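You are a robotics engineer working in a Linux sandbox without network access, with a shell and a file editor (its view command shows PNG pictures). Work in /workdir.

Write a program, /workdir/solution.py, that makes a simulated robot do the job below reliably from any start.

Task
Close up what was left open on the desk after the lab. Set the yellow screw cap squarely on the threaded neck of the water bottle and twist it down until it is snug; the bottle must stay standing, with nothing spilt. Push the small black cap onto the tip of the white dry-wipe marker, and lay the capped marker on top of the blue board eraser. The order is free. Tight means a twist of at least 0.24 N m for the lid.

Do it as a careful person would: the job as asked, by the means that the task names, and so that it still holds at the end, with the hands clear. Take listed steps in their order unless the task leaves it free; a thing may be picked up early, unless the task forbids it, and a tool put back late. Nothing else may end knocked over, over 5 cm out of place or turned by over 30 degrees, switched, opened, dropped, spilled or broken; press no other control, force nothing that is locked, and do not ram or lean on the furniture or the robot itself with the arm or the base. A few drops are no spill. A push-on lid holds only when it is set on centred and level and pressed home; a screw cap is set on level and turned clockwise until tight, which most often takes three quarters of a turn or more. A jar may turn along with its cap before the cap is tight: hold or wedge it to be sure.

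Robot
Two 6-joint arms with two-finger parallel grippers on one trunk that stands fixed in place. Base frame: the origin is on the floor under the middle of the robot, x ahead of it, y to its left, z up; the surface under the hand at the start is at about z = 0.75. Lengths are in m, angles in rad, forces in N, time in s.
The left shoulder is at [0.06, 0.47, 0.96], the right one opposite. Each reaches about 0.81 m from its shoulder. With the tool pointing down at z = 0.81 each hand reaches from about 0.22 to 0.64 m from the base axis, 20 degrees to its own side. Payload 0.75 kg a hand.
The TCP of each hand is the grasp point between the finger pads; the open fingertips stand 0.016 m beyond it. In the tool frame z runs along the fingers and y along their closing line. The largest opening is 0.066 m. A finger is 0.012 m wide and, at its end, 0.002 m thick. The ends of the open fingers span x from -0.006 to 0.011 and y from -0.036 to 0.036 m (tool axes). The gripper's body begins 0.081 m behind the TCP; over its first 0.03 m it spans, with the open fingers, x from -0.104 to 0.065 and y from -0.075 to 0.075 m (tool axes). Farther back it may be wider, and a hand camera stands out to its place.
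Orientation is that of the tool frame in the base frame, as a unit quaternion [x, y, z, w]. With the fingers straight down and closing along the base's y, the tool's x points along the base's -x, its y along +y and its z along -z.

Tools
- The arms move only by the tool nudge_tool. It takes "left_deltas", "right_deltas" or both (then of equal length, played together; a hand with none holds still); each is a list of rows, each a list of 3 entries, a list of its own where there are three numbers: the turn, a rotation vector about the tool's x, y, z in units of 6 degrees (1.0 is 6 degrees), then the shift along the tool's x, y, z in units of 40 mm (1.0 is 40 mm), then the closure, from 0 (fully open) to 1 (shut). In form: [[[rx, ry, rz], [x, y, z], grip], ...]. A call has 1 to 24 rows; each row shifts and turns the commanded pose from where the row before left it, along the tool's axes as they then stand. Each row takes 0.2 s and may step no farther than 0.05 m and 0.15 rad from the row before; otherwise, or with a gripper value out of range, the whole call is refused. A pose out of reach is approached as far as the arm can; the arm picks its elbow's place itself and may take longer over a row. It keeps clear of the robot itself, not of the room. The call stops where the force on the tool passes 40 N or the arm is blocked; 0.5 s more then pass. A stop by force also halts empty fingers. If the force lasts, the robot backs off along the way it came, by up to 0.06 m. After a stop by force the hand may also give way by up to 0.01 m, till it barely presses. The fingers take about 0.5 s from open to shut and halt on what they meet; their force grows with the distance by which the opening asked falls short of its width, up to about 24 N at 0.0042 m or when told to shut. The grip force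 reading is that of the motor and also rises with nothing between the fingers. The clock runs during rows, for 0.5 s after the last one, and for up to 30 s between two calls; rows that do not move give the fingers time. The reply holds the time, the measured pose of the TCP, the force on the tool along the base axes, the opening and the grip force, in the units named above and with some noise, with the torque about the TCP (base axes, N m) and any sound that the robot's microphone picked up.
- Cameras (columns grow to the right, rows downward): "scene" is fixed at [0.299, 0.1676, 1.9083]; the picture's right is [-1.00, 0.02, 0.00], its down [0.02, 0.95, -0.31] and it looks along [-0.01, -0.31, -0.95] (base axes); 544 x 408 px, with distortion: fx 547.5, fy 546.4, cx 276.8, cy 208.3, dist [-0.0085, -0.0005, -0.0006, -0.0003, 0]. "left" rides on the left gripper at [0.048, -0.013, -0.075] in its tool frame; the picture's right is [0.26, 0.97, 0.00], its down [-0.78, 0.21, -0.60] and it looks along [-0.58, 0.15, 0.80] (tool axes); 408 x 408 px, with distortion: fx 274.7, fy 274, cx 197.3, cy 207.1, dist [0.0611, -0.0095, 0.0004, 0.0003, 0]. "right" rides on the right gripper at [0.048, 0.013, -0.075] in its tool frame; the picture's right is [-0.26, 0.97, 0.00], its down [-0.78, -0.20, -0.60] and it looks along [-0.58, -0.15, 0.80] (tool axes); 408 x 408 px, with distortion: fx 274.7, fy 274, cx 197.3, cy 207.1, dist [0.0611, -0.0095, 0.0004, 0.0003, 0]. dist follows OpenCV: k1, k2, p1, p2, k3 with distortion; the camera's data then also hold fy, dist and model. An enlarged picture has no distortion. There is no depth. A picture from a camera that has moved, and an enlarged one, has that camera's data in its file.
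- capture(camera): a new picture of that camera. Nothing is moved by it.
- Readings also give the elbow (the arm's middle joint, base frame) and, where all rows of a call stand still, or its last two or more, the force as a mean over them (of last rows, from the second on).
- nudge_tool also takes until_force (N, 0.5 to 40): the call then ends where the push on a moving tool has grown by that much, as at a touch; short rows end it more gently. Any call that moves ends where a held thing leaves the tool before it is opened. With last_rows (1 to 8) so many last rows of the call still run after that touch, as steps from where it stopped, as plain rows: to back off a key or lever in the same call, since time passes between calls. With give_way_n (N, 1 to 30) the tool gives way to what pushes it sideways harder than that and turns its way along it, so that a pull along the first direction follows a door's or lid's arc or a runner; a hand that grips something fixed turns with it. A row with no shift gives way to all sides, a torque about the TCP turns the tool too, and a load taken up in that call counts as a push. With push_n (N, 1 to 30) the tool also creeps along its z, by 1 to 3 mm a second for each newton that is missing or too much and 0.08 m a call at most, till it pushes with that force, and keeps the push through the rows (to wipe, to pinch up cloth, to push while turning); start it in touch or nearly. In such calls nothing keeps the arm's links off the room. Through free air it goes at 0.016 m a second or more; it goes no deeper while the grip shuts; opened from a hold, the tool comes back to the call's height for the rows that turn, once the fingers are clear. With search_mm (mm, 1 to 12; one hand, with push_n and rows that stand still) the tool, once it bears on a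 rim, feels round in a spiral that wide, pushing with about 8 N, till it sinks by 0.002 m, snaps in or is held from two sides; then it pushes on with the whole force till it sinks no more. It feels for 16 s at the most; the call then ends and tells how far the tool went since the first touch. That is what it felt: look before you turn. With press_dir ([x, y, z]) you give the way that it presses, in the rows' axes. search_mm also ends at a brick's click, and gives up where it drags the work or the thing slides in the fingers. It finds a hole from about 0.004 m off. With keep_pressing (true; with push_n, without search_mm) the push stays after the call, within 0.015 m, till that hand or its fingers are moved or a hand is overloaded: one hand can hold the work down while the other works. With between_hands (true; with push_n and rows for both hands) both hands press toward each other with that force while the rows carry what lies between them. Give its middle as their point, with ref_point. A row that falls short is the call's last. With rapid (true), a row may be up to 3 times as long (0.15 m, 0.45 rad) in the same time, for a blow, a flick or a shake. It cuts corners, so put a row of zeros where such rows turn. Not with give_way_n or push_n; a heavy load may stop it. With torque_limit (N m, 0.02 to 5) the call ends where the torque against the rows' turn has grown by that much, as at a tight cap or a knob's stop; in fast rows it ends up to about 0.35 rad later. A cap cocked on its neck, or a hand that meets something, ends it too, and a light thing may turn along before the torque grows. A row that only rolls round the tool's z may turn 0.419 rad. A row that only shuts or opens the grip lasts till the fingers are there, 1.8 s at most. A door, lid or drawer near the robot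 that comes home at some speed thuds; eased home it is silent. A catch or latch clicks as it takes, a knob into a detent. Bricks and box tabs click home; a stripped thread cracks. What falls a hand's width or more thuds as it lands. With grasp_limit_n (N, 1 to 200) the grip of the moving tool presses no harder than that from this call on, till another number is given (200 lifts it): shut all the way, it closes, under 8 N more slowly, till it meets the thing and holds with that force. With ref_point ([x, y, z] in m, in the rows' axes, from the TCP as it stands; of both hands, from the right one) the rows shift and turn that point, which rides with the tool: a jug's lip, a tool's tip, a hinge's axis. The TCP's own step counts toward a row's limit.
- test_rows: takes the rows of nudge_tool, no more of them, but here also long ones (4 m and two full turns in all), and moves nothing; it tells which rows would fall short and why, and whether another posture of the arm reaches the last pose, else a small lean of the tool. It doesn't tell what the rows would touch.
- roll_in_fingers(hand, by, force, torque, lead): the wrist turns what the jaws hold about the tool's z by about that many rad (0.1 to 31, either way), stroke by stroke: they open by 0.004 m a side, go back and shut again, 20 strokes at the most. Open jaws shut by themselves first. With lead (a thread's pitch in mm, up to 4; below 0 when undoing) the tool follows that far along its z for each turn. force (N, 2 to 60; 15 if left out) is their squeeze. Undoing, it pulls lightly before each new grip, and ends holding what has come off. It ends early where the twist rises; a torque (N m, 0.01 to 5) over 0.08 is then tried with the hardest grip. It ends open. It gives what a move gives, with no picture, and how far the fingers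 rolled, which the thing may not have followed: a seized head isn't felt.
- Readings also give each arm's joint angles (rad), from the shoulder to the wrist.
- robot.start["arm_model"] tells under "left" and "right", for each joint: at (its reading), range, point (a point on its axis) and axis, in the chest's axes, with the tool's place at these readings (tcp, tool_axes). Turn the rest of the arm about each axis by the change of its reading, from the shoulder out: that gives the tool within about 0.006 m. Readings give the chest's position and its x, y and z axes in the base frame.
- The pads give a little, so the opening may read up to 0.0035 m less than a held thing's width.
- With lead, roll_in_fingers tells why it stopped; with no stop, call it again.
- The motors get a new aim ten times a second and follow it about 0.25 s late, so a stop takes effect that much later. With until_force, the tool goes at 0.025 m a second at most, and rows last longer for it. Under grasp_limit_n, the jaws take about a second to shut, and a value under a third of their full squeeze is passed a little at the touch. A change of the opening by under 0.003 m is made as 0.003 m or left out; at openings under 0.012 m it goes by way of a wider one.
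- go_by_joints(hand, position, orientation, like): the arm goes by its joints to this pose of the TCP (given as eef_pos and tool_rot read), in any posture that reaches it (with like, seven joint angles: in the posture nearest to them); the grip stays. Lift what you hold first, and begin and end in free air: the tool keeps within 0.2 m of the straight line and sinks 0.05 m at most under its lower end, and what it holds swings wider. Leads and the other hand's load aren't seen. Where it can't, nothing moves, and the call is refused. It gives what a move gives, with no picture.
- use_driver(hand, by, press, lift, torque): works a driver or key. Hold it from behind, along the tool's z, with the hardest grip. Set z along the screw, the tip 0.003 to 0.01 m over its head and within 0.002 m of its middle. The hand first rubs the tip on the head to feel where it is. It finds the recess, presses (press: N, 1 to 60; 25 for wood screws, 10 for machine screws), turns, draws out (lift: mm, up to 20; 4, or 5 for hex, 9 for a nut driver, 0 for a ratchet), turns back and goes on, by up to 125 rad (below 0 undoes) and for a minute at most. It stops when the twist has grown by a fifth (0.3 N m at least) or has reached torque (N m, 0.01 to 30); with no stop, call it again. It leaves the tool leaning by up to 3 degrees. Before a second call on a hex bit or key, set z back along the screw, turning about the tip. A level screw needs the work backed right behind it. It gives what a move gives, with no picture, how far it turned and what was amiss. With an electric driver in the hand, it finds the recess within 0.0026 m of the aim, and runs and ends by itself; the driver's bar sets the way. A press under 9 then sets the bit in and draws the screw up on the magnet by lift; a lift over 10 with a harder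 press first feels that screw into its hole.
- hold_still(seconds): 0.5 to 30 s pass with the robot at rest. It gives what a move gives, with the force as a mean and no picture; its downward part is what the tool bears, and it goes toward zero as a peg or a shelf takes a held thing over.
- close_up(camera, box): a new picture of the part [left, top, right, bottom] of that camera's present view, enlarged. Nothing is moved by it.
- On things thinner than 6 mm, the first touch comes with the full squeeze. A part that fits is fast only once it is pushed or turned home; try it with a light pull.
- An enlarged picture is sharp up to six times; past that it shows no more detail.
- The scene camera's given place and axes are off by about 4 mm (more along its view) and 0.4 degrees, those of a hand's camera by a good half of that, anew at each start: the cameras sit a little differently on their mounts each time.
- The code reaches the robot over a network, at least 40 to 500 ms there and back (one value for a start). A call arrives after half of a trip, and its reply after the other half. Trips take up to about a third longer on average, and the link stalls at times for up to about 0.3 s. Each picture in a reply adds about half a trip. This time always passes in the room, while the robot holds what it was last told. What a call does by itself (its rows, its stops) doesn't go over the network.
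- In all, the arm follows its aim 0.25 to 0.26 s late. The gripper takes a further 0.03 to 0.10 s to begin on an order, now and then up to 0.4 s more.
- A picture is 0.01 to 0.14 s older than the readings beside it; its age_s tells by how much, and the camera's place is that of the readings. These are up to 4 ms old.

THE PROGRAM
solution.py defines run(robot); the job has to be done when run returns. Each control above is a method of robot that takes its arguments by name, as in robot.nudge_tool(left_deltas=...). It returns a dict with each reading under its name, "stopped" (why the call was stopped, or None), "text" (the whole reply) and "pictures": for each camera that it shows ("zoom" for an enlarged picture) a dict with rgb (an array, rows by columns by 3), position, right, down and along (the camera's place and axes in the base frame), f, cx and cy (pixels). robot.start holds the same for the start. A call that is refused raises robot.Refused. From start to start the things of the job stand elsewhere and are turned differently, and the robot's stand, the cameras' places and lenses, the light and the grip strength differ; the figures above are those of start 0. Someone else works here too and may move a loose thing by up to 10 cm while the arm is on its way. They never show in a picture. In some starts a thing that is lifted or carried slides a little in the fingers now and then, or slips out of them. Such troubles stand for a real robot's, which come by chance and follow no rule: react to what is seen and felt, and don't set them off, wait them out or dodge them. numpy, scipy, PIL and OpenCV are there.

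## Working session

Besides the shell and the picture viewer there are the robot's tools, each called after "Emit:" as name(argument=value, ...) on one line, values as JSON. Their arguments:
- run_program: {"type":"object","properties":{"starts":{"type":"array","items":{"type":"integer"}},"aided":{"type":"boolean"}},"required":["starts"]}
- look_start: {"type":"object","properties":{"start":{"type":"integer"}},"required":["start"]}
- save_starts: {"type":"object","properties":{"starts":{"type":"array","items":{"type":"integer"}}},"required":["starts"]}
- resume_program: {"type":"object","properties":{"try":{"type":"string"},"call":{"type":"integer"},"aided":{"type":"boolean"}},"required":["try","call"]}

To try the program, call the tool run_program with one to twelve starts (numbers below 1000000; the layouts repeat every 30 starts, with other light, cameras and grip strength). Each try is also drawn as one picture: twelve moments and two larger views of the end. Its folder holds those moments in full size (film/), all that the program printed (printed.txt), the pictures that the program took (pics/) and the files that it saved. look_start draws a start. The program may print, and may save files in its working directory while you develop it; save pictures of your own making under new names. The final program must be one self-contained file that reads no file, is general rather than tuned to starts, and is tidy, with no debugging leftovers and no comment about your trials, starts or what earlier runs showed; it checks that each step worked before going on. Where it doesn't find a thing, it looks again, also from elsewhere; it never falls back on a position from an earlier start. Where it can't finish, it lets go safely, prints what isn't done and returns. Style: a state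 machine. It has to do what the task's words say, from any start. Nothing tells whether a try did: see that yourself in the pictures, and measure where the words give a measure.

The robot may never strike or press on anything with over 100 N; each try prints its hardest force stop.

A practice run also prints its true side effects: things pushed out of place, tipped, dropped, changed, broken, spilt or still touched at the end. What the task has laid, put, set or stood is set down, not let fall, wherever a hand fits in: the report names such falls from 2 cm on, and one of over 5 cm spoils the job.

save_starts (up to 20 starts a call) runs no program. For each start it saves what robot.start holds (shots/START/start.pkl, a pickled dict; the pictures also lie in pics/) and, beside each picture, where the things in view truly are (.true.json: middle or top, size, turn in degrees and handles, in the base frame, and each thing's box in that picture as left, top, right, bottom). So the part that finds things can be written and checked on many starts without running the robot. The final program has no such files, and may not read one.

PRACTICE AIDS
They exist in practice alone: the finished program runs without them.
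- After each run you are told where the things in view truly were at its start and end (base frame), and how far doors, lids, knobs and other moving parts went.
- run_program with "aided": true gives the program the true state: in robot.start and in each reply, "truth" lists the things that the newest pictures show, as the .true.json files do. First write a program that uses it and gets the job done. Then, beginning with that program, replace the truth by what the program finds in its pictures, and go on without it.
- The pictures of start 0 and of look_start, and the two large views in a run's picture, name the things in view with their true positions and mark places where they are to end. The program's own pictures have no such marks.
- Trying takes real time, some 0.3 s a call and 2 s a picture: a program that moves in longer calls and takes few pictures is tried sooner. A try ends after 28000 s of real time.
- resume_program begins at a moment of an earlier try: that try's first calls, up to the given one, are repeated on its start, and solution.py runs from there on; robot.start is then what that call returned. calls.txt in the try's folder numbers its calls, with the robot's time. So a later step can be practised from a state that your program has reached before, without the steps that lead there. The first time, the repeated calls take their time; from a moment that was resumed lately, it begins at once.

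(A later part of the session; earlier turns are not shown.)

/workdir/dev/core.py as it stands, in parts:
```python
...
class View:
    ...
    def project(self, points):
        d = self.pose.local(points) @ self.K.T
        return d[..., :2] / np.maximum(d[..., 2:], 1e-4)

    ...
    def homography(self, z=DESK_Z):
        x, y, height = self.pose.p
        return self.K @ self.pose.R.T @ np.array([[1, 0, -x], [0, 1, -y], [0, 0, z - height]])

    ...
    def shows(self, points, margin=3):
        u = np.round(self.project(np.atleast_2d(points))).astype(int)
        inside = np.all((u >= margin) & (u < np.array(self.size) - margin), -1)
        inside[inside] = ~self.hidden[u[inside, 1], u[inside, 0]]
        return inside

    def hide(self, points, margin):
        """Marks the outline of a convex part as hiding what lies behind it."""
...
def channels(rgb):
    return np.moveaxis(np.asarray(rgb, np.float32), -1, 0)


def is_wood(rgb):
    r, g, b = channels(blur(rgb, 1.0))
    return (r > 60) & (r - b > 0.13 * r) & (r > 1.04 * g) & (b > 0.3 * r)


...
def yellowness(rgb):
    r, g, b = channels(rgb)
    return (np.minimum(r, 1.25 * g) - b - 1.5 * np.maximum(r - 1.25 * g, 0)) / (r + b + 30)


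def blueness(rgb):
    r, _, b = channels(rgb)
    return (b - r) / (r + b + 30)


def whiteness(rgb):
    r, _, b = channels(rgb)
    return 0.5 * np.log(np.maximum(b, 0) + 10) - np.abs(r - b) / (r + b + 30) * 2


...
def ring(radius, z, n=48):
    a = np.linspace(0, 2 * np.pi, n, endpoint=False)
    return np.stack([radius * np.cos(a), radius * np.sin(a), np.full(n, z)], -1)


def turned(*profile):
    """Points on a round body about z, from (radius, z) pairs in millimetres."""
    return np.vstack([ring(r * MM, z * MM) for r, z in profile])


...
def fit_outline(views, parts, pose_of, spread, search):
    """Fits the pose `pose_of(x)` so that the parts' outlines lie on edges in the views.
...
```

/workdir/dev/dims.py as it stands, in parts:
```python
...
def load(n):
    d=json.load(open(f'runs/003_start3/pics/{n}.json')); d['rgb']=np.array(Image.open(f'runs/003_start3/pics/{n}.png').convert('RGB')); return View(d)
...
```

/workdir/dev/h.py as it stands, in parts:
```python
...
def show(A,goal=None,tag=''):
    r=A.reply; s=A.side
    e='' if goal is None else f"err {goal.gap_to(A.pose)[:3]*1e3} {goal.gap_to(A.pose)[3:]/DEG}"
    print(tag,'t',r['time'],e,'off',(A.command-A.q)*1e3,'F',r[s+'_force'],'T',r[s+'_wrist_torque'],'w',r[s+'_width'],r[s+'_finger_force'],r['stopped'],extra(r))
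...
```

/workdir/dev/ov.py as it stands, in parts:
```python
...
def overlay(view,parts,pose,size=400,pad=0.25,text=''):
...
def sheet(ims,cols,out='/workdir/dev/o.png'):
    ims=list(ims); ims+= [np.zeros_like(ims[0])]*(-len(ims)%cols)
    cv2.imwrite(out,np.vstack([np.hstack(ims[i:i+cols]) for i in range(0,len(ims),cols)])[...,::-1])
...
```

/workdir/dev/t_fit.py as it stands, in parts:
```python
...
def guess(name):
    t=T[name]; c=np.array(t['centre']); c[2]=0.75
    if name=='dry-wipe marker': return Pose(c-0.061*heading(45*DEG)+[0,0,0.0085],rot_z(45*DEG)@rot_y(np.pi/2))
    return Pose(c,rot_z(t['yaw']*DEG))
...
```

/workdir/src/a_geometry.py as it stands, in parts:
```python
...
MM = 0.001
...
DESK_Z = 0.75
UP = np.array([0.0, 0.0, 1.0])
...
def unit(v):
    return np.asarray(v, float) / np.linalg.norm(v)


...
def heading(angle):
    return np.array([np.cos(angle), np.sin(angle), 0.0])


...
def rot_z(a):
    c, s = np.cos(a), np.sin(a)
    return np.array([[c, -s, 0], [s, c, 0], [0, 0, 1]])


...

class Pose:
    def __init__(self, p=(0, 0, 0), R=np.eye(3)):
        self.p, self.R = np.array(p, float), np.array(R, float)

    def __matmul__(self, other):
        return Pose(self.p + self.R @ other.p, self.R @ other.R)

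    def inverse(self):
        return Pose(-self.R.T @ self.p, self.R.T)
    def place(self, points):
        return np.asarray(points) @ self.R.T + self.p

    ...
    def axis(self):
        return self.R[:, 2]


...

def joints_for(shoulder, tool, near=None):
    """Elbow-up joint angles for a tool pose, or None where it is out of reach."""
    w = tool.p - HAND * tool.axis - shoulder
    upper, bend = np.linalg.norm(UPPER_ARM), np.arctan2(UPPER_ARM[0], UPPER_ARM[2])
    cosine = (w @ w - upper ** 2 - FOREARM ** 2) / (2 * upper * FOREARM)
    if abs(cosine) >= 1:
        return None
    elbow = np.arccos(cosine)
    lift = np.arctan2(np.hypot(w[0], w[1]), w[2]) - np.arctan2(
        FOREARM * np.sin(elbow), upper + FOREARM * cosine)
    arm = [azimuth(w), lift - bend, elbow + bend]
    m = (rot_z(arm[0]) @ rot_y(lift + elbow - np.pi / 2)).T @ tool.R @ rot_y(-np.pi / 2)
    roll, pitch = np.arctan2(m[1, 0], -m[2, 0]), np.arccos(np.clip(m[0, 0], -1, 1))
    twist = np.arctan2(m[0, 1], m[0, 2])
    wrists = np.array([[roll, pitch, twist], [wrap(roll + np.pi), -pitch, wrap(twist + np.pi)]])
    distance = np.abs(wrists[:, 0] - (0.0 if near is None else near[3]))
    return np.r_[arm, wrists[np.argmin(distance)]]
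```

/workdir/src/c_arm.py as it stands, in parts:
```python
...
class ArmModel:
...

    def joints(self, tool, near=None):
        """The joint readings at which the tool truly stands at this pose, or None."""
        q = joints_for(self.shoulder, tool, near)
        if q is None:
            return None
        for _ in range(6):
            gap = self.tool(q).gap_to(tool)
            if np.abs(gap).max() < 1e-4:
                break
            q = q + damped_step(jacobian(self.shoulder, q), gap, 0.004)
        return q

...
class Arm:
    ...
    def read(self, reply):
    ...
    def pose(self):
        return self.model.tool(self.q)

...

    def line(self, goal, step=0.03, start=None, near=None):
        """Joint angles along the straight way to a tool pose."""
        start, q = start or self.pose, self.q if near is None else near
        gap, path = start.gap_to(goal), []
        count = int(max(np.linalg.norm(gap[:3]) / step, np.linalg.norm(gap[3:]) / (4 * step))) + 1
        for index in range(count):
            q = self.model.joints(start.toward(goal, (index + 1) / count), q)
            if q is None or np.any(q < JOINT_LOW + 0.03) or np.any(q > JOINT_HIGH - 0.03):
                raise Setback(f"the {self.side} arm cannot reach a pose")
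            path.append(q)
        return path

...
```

View /workdir/dev/o.png

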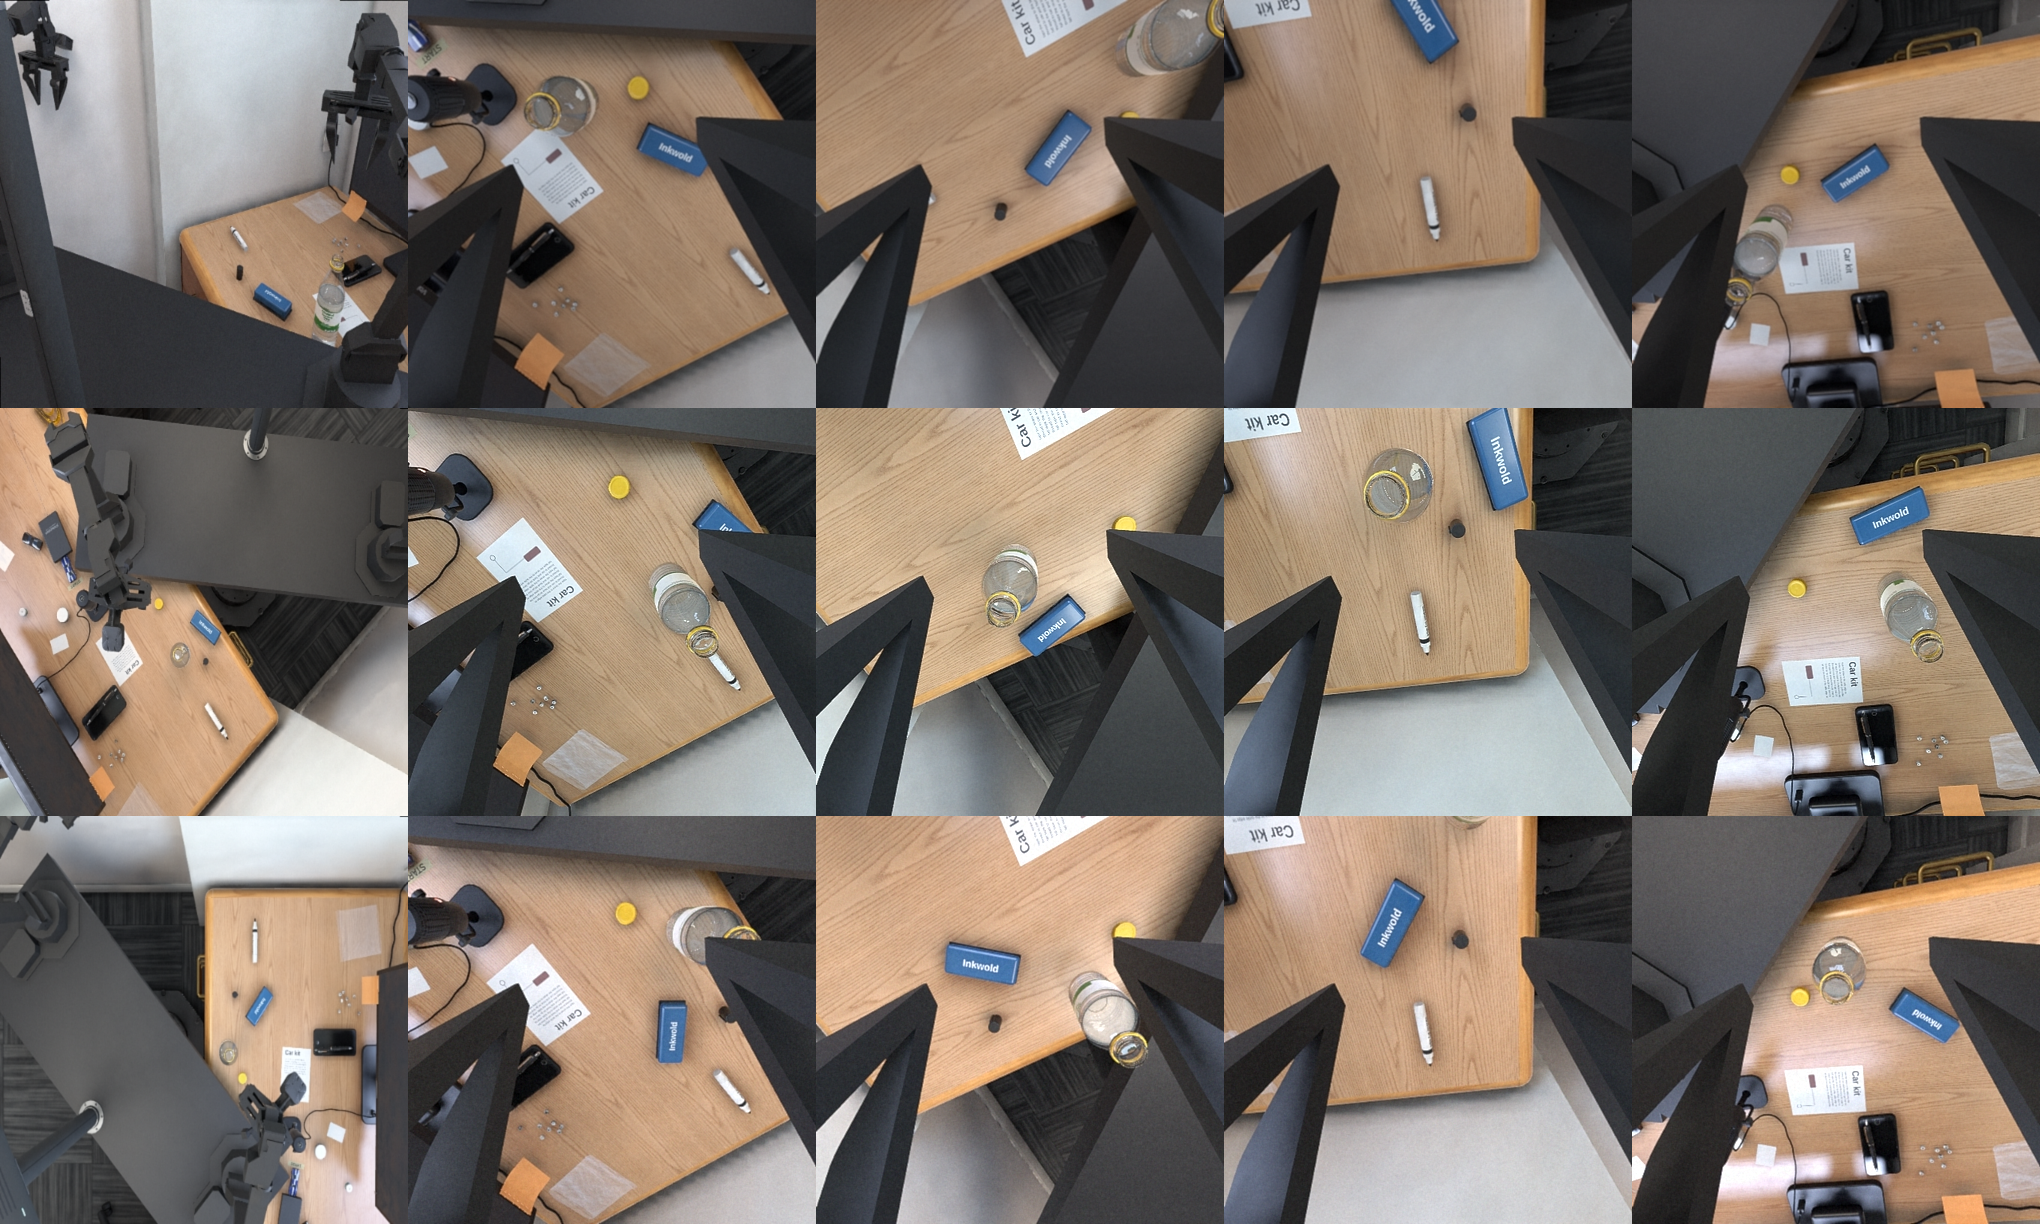

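```bash
cd /workdir; cat dev/build.sh; python3 - <<'E'
import re
p='src/a_geometry.py'; s=open(p).read()
s=s.replace('''def joints_for(shoulder, tool, near=None):
    """Elbow-up joint angles for a tool pose, or None where it is out of reach."""''','''def joints_for(shoulder, tool):
    """Joint angles (elbow up, wrist bent forward) for a tool pose, or None where it is out of reach."""''')
i=s.index("    roll, pitch = np.arctan2(m[1, 0]")
s=s[:i]+'''    return np.array(arm + [np.arctan2(m[1, 0], -m[2, 0]), np.arccos(np.clip(m[0, 0], -1, 1)),
                           np.arctan2(m[0, 1], m[0, 2])])


'''
s=s.replace('''class Pose:''','''def frame(z, y):
    """Axes with this z, and a y as near to the given one as can be."""
    x = unit(np.cross(y, z))
    return np.array([x, np.cross(unit(z), x), unit(z)]).T


class Pose:''')
open(p,'w').write(s)
p='src/c_arm.py'; s=open(p).read()
s=s.replace("def joints(self, tool, near=None):","def joints(self, tool):").replace("joints_for(self.shoulder, tool, near)","joints_for(self.shoulder, tool)")
s=s.replace("def line(self, goal, step=0.03, start=None, near=None):","def line(self, goal, step=0.03):").replace("start, q = start or self.pose, self.q if near is None else near","start = self.pose").replace("(index + 1) / count), q)","(index + 1) / count))")
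open(p,'w').write(s)
E
cat > src/d_things.py <<'E'
# -------------------------------------------------------------------- things

def between(low, high):
    return lambda points, eye: (points[:, 2] >= low * MM - 1e-6) & (points[:, 2] <= high * MM + 1e-6)


def facing(points, eye):
    return points[:, :2] @ unit(eye[:2]) > -2 * MM


def along_sides(points, eye):
    return np.abs(points[:, :2] @ unit(eye[:2])) < 4 * MM


def box(x, y, low, high):
    return np.array([[a * x, b * y, z] for a in (-1, 1) for b in (-1, 1) for z in (low, high)]) * MM


class Shape:
    """A thing's bulk, as (radius, z) pairs in millimetres, and the parts whose outlines show.

    With `stretch` it is not round but drawn out along x by so much to either side.
    """

    def __init__(self, profile, parts, stretch=0):
        self.radii, self.heights = np.array(profile, float).T * MM
        self.parts, self.stretch = parts, stretch * MM
        self.radius, self.length = self.radii[0], self.heights[-1]
        levels = np.linspace(0, self.length, int(self.length / 0.012) + 2)
        self.points = np.vstack([ring(np.interp(z, self.heights, self.radii), z, 12) for z in levels])
        if stretch:
            self.points = box(stretch + profile[0][0], profile[0][0], 0, profile[-1][1])

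    def gap(self, points):
        """The distance of points, in the thing's own frame, from its bulk; below 0 inside."""
        x, y, z = np.abs(points[:, 0]), np.abs(points[:, 1]), points[:, 2]
        across = np.maximum(x - self.stretch, y) if self.stretch else np.hypot(x, y)
        return corner_gap(across - np.interp(z, self.heights, self.radii), np.maximum(-z, z - self.length))


def corner_gap(a, b):
    return np.hypot(np.maximum(a, 0), np.maximum(b, 0)) + np.minimum(np.maximum(a, b), 0)


NECK_TOP, LID_SEAT, CAP_SEAT = 0.213, 0.204, 0.093
LID_PART = (turned((15.7, 0), (15.35, 11.2), (14, 12.7)), yellowness, 0.12, None)
CAP_PART = (turned((9.5, 0), (9.5, 34)), blackness, 0.12, None)
COLLAR_PART = (turned((15.4, 198.2), (16, 199.2), (15.4, 200.2)), yellowness, 0.12, facing)
BARREL_PART = (turned((8.5, 0), (8.5, 83)), whiteness, 0.15, between(0, 80))
BAND_PART = (turned((8.5, 83), (8.5, 91)), blackness, 0.15, None)

LID = Shape([(15.7, 0), (15.7, 13)], [LID_PART])
CAP = Shape([(9.5, 0), (11, 8), (11, 34)], [CAP_PART])
BOTTLE = Shape([(32, 0), (32, 125), (27, 147), (14, 186), (16, 199), (14, 202), (14, 213)], [COLLAR_PART])
CLOSED_BOTTLE = Shape([(32, 0), (32, 125), (27, 147), (14, 186), (16, 199), (16, 218)],
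                      [(LID_PART[0] + LID_SEAT * UP, *LID_PART[1:3], between(208, 220)), COLLAR_PART])
MARKER = Shape([(8.5, 0), (8.5, 99), (5.6, 101), (5.6, 113), (2.5, 122)], [BARREL_PART, BAND_PART])
CAPPED_MARKER = Shape([(8.5, 0), (8.5, 92), (11, 100), (11, 127)],
                      [BARREL_PART, (CAP_PART[0] + CAP_SEAT * UP, *CAP_PART[1:3], between(96, 130))])
ERASER = Shape([(22.5, 0), (22.5, 28)], [(np.vstack([box(55, 22.5, 0, 8), box(53, 21.5, 8, 25),
                                                     box(51, 19, 25, 28)]), blackness, 0.15, None)], 32.5)


class Thing:
    """A thing of the job; its pose has the origin in its foot and z along its axis."""

    def __init__(self, name, shape, colour):
        self.name, self.shape, self.colour, self.pose = name, shape, colour, None

    @property
    def middle(self):
        return self.pose.place(UP * self.shape.length / 2)

    @property
    def upright(self):
        return self.pose.axis[2] > 0.9


def standing(shape, spot, angle=0.0):
    return Pose([spot[0], spot[1], DESK_Z], rot_z(angle))


def lying(shape, spot, angle, level=DESK_Z):
    """The pose on its side, with the middle over `spot` and the axis toward `angle`."""
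    middle = np.array([spot[0], spot[1], level + shape.radius])
    return Pose(middle - heading(angle) * shape.length / 2, frame(heading(angle), UP))


def fit_resting(views, shape, guess, search):
    """Fits a thing that may have been shifted and turned on what it rests on."""
    middle = guess.place(UP * shape.length / 2)
    round_top = abs(guess.axis[2]) > 0.9 and not shape.stretch

    def pose_of(x):
        return Pose(middle + [x[0], x[1], 0], rot_z(x[2])) @ Pose(guess.p - middle, guess.R)

    return fit_outline(views, shape.parts, pose_of, np.array([search, search, 1e-4 if round_top else 0.1]), search)


# ------------------------------------------------------------ finding things

def is_yellow(rgb, wood):
    return (yellowness(rgb) - yellowness(wood) - 0.06) / 0.14


def is_blue(rgb, wood):
    return (blueness(rgb) - 0.08) / 0.08


def is_black(rgb, wood):
    return (0.55 - channels(rgb).max(0) / wood[0]) / 0.15


def is_white(rgb, wood):
    return (whiteness(rgb) - whiteness(wood) - 0.25) / 0.2


class Plan:
    """A grid over the part of the desk that the right hand works on."""

    CELL, ORIGIN, SIZE = 2 * MM, np.array([0.14, -0.56]), (290, 360)
    TO_METRES = np.array([[CELL, 0, ORIGIN[0]], [0, CELL, ORIGIN[1]], [0, 0, 1]])

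    @classmethod
    def votes(cls, views, colour, z):
        """For each cell at this height, the share of the views that see the colour there."""
        total, weight = 0.0, 0.2
        for view in views:
            rgb = view.rgb.astype(np.float32)
            wood = np.median(rgb[is_wood(view.rgb)], 0) if is_wood(view.rgb).any() else rgb.mean((0, 1))
            layers = np.dstack([np.clip(colour(rgb, wood), 0, 1) * ~view.hidden, ~view.hidden])
            seen = cv2.warpPerspective(layers.astype(np.float32), view.homography(z) @ cls.TO_METRES, cls.SIZE,
                                       flags=cv2.INTER_LINEAR | cv2.WARP_INVERSE_MAP)
            total, weight = total + seen[..., 0], weight + seen[..., 1]
        return total / weight

    @classmethod
    def peaks(cls, votes, length, width, hole=0, count=3):
        """The best places and angles for a patch of this size (mm); round if it has no length."""
        span = int(max(length, width) / 2 * MM / cls.CELL) + 8
        x, y = np.meshgrid(*[np.arange(-span, span + 1) * cls.CELL / MM] * 2)
        angles = np.arange(0, np.pi, np.pi / 24) if length else [0.0]
        scores = []
        for a in angles:
            u, v = np.abs(x * np.cos(a) + y * np.sin(a)), np.abs(y * np.cos(a) - x * np.sin(a))
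            out = np.maximum(u - length / 2, v - width / 2) if length else np.hypot(x, y) - width / 2
            inside, around = (out < 0) & (np.hypot(x, y) >= hole / 2), (out > 4) & (out < 11)
            scores.append(cv2.filter2D(votes, -1, inside / inside.sum() - around / around.sum()))
        best, which = np.max(scores, 0), np.argmax(scores, 0)
        for _ in range(count):
            row, column = np.unravel_index(best.argmax(), best.shape)
            if best[row, column] < 0.15:
                return
            yield best[row, column], cls.ORIGIN + cls.CELL * np.array([column, row]), angles[which[row, column]]
            cv2.circle(best, (int(column), int(row)), span, 0, -1)


def guesses(thing, views):
    """Poses at which the views show the thing's colour in its size, each with a score."""
    shape, width = thing.shape, 2 * thing.shape.radius / MM

    def peaks(height, *patch):
        return Plan.peaks(Plan.votes(views, thing.colour, DESK_Z + height * MM), *patch)

    if shape is ERASER:
        return [(s, standing(shape, spot, a)) for s, spot, a in peaks(22, 106, 43)]
    if shape in (BOTTLE, CLOSED_BOTTLE):
        return [(s, standing(shape, spot)) for s, spot, _ in peaks(199, 0, 33, 25)]
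    if shape in (LID, CAP):
        length = shape.length / MM
        return ([(s, standing(shape, spot)) for s, spot, _ in peaks(length / 2, 0, width)]
                + [(s, lying(shape, spot, a)) for s, spot, a in peaks(width / 2, length, width)])
    found = [(s, standing(shape, spot)) for s, spot, _ in peaks(45, 0, width)]
    for level in (0, ERASER.length):
        for s, spot, a in peaks((level + shape.radius) / MM, 83, width):
            found += [(s, lying(shape, spot + heading(way)[:2] * (shape.length / 2 - 0.0415), way, DESK_Z + level))
                      for way in (a, a + np.pi)]
    return found
E
bash dev/build.sh; cd dev; cat > t_det.py <<'E'
from ov import *
import time,copy
np.set_printoptions(precision=1,suppress=True,linewidth=200)
for s in [int(a) for a in sys.argv[1:]]:
    V,T=pickle.load(open(f'/workdir/dev/v_013_start{s}.pkl','rb'))
    print('START',s)
    for name,shape,col in (('water bottle',BOTTLE,is_yellow),('board eraser',ERASER,is_blue),('lid',LID,is_yellow),('dry-wipe marker',MARKER,is_white),('marker cap',CAP,is_black)):
        th=Thing(name,shape,col); t=time.time(); out=[]
        for sc,g in guesses(th,V):
            f=fit_resting(V,shape,g,0.005); th.pose=f.pose
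            out.append((sc*f.agreed,'%.2f/%.2f%s d%.0f'%(sc,f.agreed,'U' if th.upright else 'L',np.linalg.norm(th.middle-T[name]['centre'])*1e3)))
        print('  ',name[:9],'%.1fs'%(time.time()-t),' | '.join(o[1] for o in sorted(out)[::-1][:4]))
        if shape is BOTTLE:
            th.pose=max(((sc,g) for sc,g in guesses(th,V)),key=lambda a:a[0])[1]
            for v in V: v.hide(th.pose.place(shape.points),2)
E
python3 t_det.py 4 22 5 11 27 28 21 37
```

```text
#!/bin/bash
cat /workdir/src/[a-z]_*.py > /workdir/dev/core.py
START 4
   water bot 0.1s 0.39/0.66U d7
   board era 0.3s 0.77/0.59U d6 | 0.17/0.20U d67 | 0.16/0.19U d65
   lid 0.3s 0.38/0.18U d6 | 0.28/0.09L d12
   dry-wipe  1.1s 0.81/0.72L d8 | 0.81/0.62L d43 | 0.49/0.34L d353 | 0.43/0.35U d431
   marker ca 0.4s 0.68/0.76U d8 | 0.68/0.54L d10 | 0.65/0.42L d475 | 0.61/0.27L d420
START 22
   water bot 0.1s 0.34/0.83U d4
   board era 0.2s 0.78/0.90U d4 | 0.16/0.25U d71
   lid 0.3s 0.38/0.44U d4 | 0.50/0.20L d11
   dry-wipe  1.0s 0.82/0.76L d4 | 0.82/0.67L d36 | 0.41/0.35L d80 | 0.48/0.28L d429
   marker ca 0.4s 0.66/0.81U d4 | 0.69/0.56L d13 | 0.65/0.48L d426 | 0.58/0.42L d489
START 5
   water bot 0.1s Traceback (most recent call last):
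  File "/workdir/dev/t_det.py", line 14, in <module>
    th.pose=max(((sc,g) for sc,g in guesses(th,V)),key=lambda a:a[0])[1]
            ~~~^^^^^^^^^^^^^^^^^^^^^^^^^^^^^^^^^^^^^^^^^^^^^^^^^^^^^^
ValueError: max() iterable argument is empty
```

```bash
cd /workdir/dev; cat > t_y.py <<'E'
from ov import *
np.set_printoptions(precision=2,suppress=True,linewidth=200)
ims=[]
for s in (4,22,5,11,27,28,21,37):
    V,T=pickle.load(open(f'/workdir/dev/v_013_start{s}.pkl','rb'))
    c=np.array(T['lid']['centre']); g=Pose([c[0],c[1],0.75]); o=[]
    f=fit_resting(V,LID,g,0.012)
    for v in V:
        if v.shows(f.pose.place([0,0,0.013]))[0]:
            u=v.project(f.pose.place([0,0,0.013])).astype(int); p=v.rgb[u[1],u[0]].astype(float); w=np.median(v.rgb[is_wood(v.rgb)],0)
            y=lambda p:(p[1]-(p[0]+p[2])/2)/(p[0]+20)
            o.append('%s %.2f/%.2f %.2f/%.2f'%(v.cam[0],yellowness(p),yellowness(w),y(p),y(w)))
            if s in(4,22,5): ims.append(overlay(v,LID.parts,f.pose,200,text=f'{s} {v.cam}'))
    print(s,round(f.agreed,2),' | '.join(o))
sheet(ims,6)
E
python3 t_y.py
```

```text
4 0.18 s -0.06/0.20 -0.01/-0.01 | s -0.06/0.20 -0.02/-0.01 | s -0.05/0.20 -0.02/-0.01 | s -0.06/0.19 -0.01/-0.01 | r 0.50/0.18 0.16/-0.01 | r 0.53/0.19 0.18/-0.01
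22 0.44 s -0.06/0.18 0.01/0.02 | s -0.06/0.18 0.00/0.01 | s -0.07/0.18 -0.01/0.01 | s -0.07/0.18 0.01/0.01 | r 0.50/0.19 0.20/0.02 | r 0.49/0.20 0.19/0.01
5 0.76 s 0.48/0.17 0.21/0.01 | r 0.53/0.21 0.22/-0.00 | r 0.42/0.20 0.20/-0.00 | r 0.38/0.22 0.15/-0.00
11 0.67 s 0.47/0.16 0.18/-0.01 | s 0.46/0.17 0.17/0.00 | r 0.50/0.19 0.19/-0.01 | r 0.52/0.20 0.17/-0.00
27 0.67 s 0.52/0.21 0.17/-0.01 | s 0.52/0.20 0.17/-0.01 | r 0.50/0.17 0.21/0.01 | r 0.42/0.18 0.19/0.02
28 0.65 s 0.47/0.14 0.20/0.01 | s 0.47/0.14 0.21/0.01 | s 0.48/0.14 0.21/0.01 | s 0.45/0.14 0.20/0.01 | r 0.52/0.20 0.15/-0.01 | r 0.52/0.21 0.17/-0.01
21 0.73 s 0.52/0.21 0.19/0.00 | r 0.53/0.21 0.18/-0.00 | r 0.46/0.21 0.16/0.00
37 0.74 s 0.50/0.17 0.20/-0.01 | r 0.50/0.19 0.17/-0.02 | r 0.45/0.20 0.19/-0.01
```

View /workdir/dev/o.png

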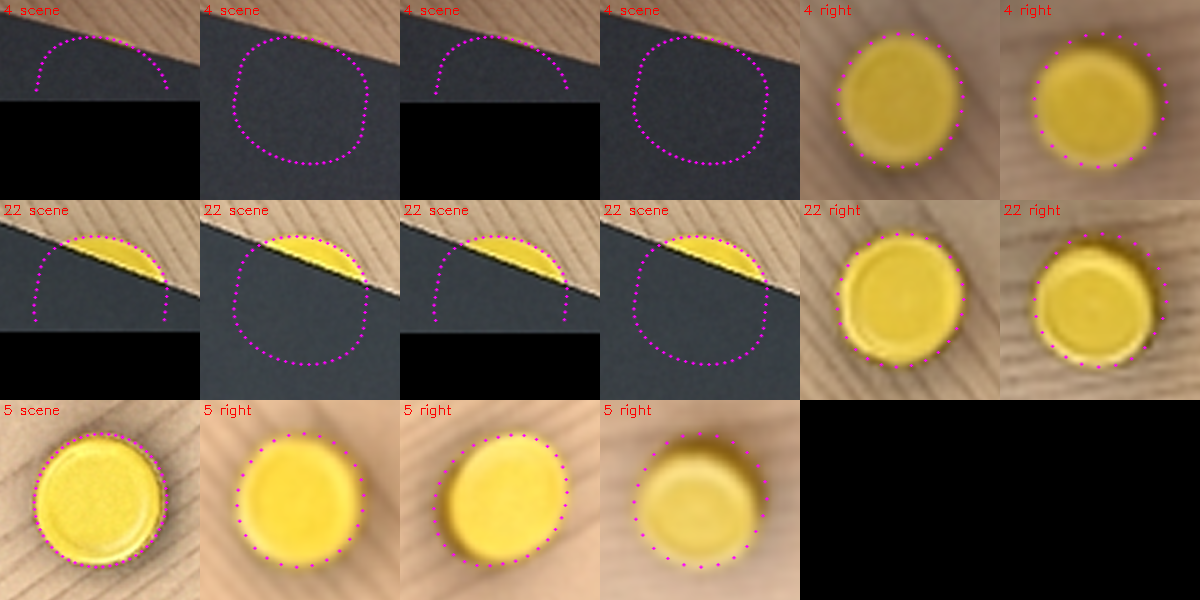

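```bash
cd /workdir; python3 - <<'E'
p='src/d_things.py'; s=open(p).read()
s=s.replace('''    return (yellowness(rgb) - yellowness(wood) - 0.06) / 0.14
''','''    r, g, b = channels(rgb)
    return ((g - (r + b) / 2 - 2 * np.maximum(g - r, 0)) / (r + 20) - 0.025) / 0.06
''')
open(p,'w').write(s)
E
bash dev/build.sh; cd dev; sed -i "s/    print('START',s)/    print('START',s); V=[v for v in V if v.cam!='scene']/" t_det.py; python3 t_det.py 4 22 5 11 27 28 21 37
```

```text
START 4
   water bot 0.0s 0.43/0.89U d6
   board era 0.2s 0.85/0.94U d6 | 0.22/0.29U d65 | 0.20/0.28U d73
   lid 0.2s 0.88/0.71U d6 | 0.74/0.39L d12
   dry-wipe  0.7s 0.80/0.70L d8 | 0.72/0.61L d33 | 0.80/0.52L d43 | 0.72/0.36L d69
   marker ca 0.3s 0.81/0.94U d8 | 0.57/0.54L d16 | 0.61/0.48L d417 | 0.65/0.42L d475
START 22
   water bot 0.1s 0.61/0.67U d4
   board era 0.2s 0.90/0.94U d4 | 0.21/0.33U d70 | 0.22/0.27U d65
   lid 0.2s 0.90/0.84U d3 | 0.73/0.33L d11 | 0.16/0.21L d296 | 0.18/0.11L d324
   dry-wipe  0.7s 0.80/0.76L d3 | 0.80/0.61L d36 | 0.69/0.44L d30 | 0.69/0.33L d64
   marker ca 0.3s 0.83/0.92U d3 | 0.65/0.48L d426 | 0.63/0.46L d13 | 0.58/0.42L d489
START 5
   water bot 0.0s 0.48/0.58U d17 | 0.20/0.00U d168
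   board era 0.2s 0.73/0.89U d18 | 0.22/0.24U d74
   lid 0.2s 0.92/0.77U d19 | 0.75/0.37L d20
   dry-wipe  0.7s 0.81/0.76L d19 | 0.81/0.61L d55 | 0.71/0.40L d38 | 0.46/0.51L d380
   marker ca 0.3s 0.87/0.91U d17 | 0.59/0.70L d442 | 0.48/0.56U d430 | 0.68/0.33L d412
START 11
   water bot 0.0s 0.46/0.79U d10
   board era 0.2s 0.86/0.94U d11 | 0.21/0.38U d58 | 0.24/0.29U d66
   lid 0.2s 0.89/0.75U d10 | 0.74/0.47L d14
   dry-wipe  0.8s 0.81/0.72L d12 | 0.81/0.64L d42 | 0.71/0.56L d34 | 0.71/0.39L d69
   marker ca 0.3s 0.83/0.98U d12 | 0.69/0.50L d476 | 0.59/0.52L d20 | 0.62/0.48L d419
START 27
   water bot 0.0s 0.65/0.68U d11
   board era 0.2s 0.87/0.94U d12 | 0.26/0.21U d386 | 0.22/0.26U d77
   lid 0.2s 0.91/0.92U d11 | 0.72/0.39L d15 | 0.20/0.19L d325 | 0.17/0.15L d264
   dry-wipe  0.8s 0.79/0.74L d12 | 0.79/0.74L d33 | 0.67/0.57L d53 | 0.67/0.52L d29
   marker ca 0.3s 0.80/0.88U d11 | 0.68/0.38U d493 | 0.53/0.46U d447 | 0.59/0.33L d438
START 28
   water bot 0.0s 0.37/0.90U d6
   board era 0.2s 0.84/0.88U d6 | 0.20/0.27U d69 | 0.20/0.23U d67
   lid 0.2s 0.88/0.77U d6 | 0.75/0.32L d13
   dry-wipe  0.8s 0.79/0.76L d7 | 0.79/0.59L d36 | 0.68/0.44L d30 | 0.63/0.39U d72
   marker ca 0.3s 0.82/0.92U d7 | 0.65/0.52L d17 | 0.54/0.54U d403 | 0.70/0.42L d484
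START 21
   water bot 0.0s 0.55/0.68U d7
   board era 0.2s 0.75/0.71U d7 | 0.25/0.31U d72 | 0.20/0.16U d65
   lid 0.2s 0.91/0.79U d8 | 0.73/0.41L d13
   dry-wipe  0.8s 0.72/0.57L d4 | 0.72/0.49L d46 | 0.51/0.53L d446 | 0.64/0.41L d38
   marker ca 0.3s 0.82/0.92U d7 | 0.65/0.49L d8 | 0.68/0.39L d435 | 0.60/0.43L d438
START 37
   water bot 0.0s 0.37/0.60U d11
   board era 0.2s 0.86/0.87U d11 | 0.24/0.28U d70 | 0.26/0.24U d58
   lid 0.2s 0.91/0.81U d10 | 0.75/0.51L d14
   dry-wipe  0.8s 0.81/0.74L d11 | 0.81/0.65L d30 | 0.72/0.47L d30 | 0.72/0.37L d58
   marker ca 0.3s 0.84/0.94U d11 | 0.60/0.52L d444 | 0.62/0.46L d18 | 0.50/0.46U d445
```

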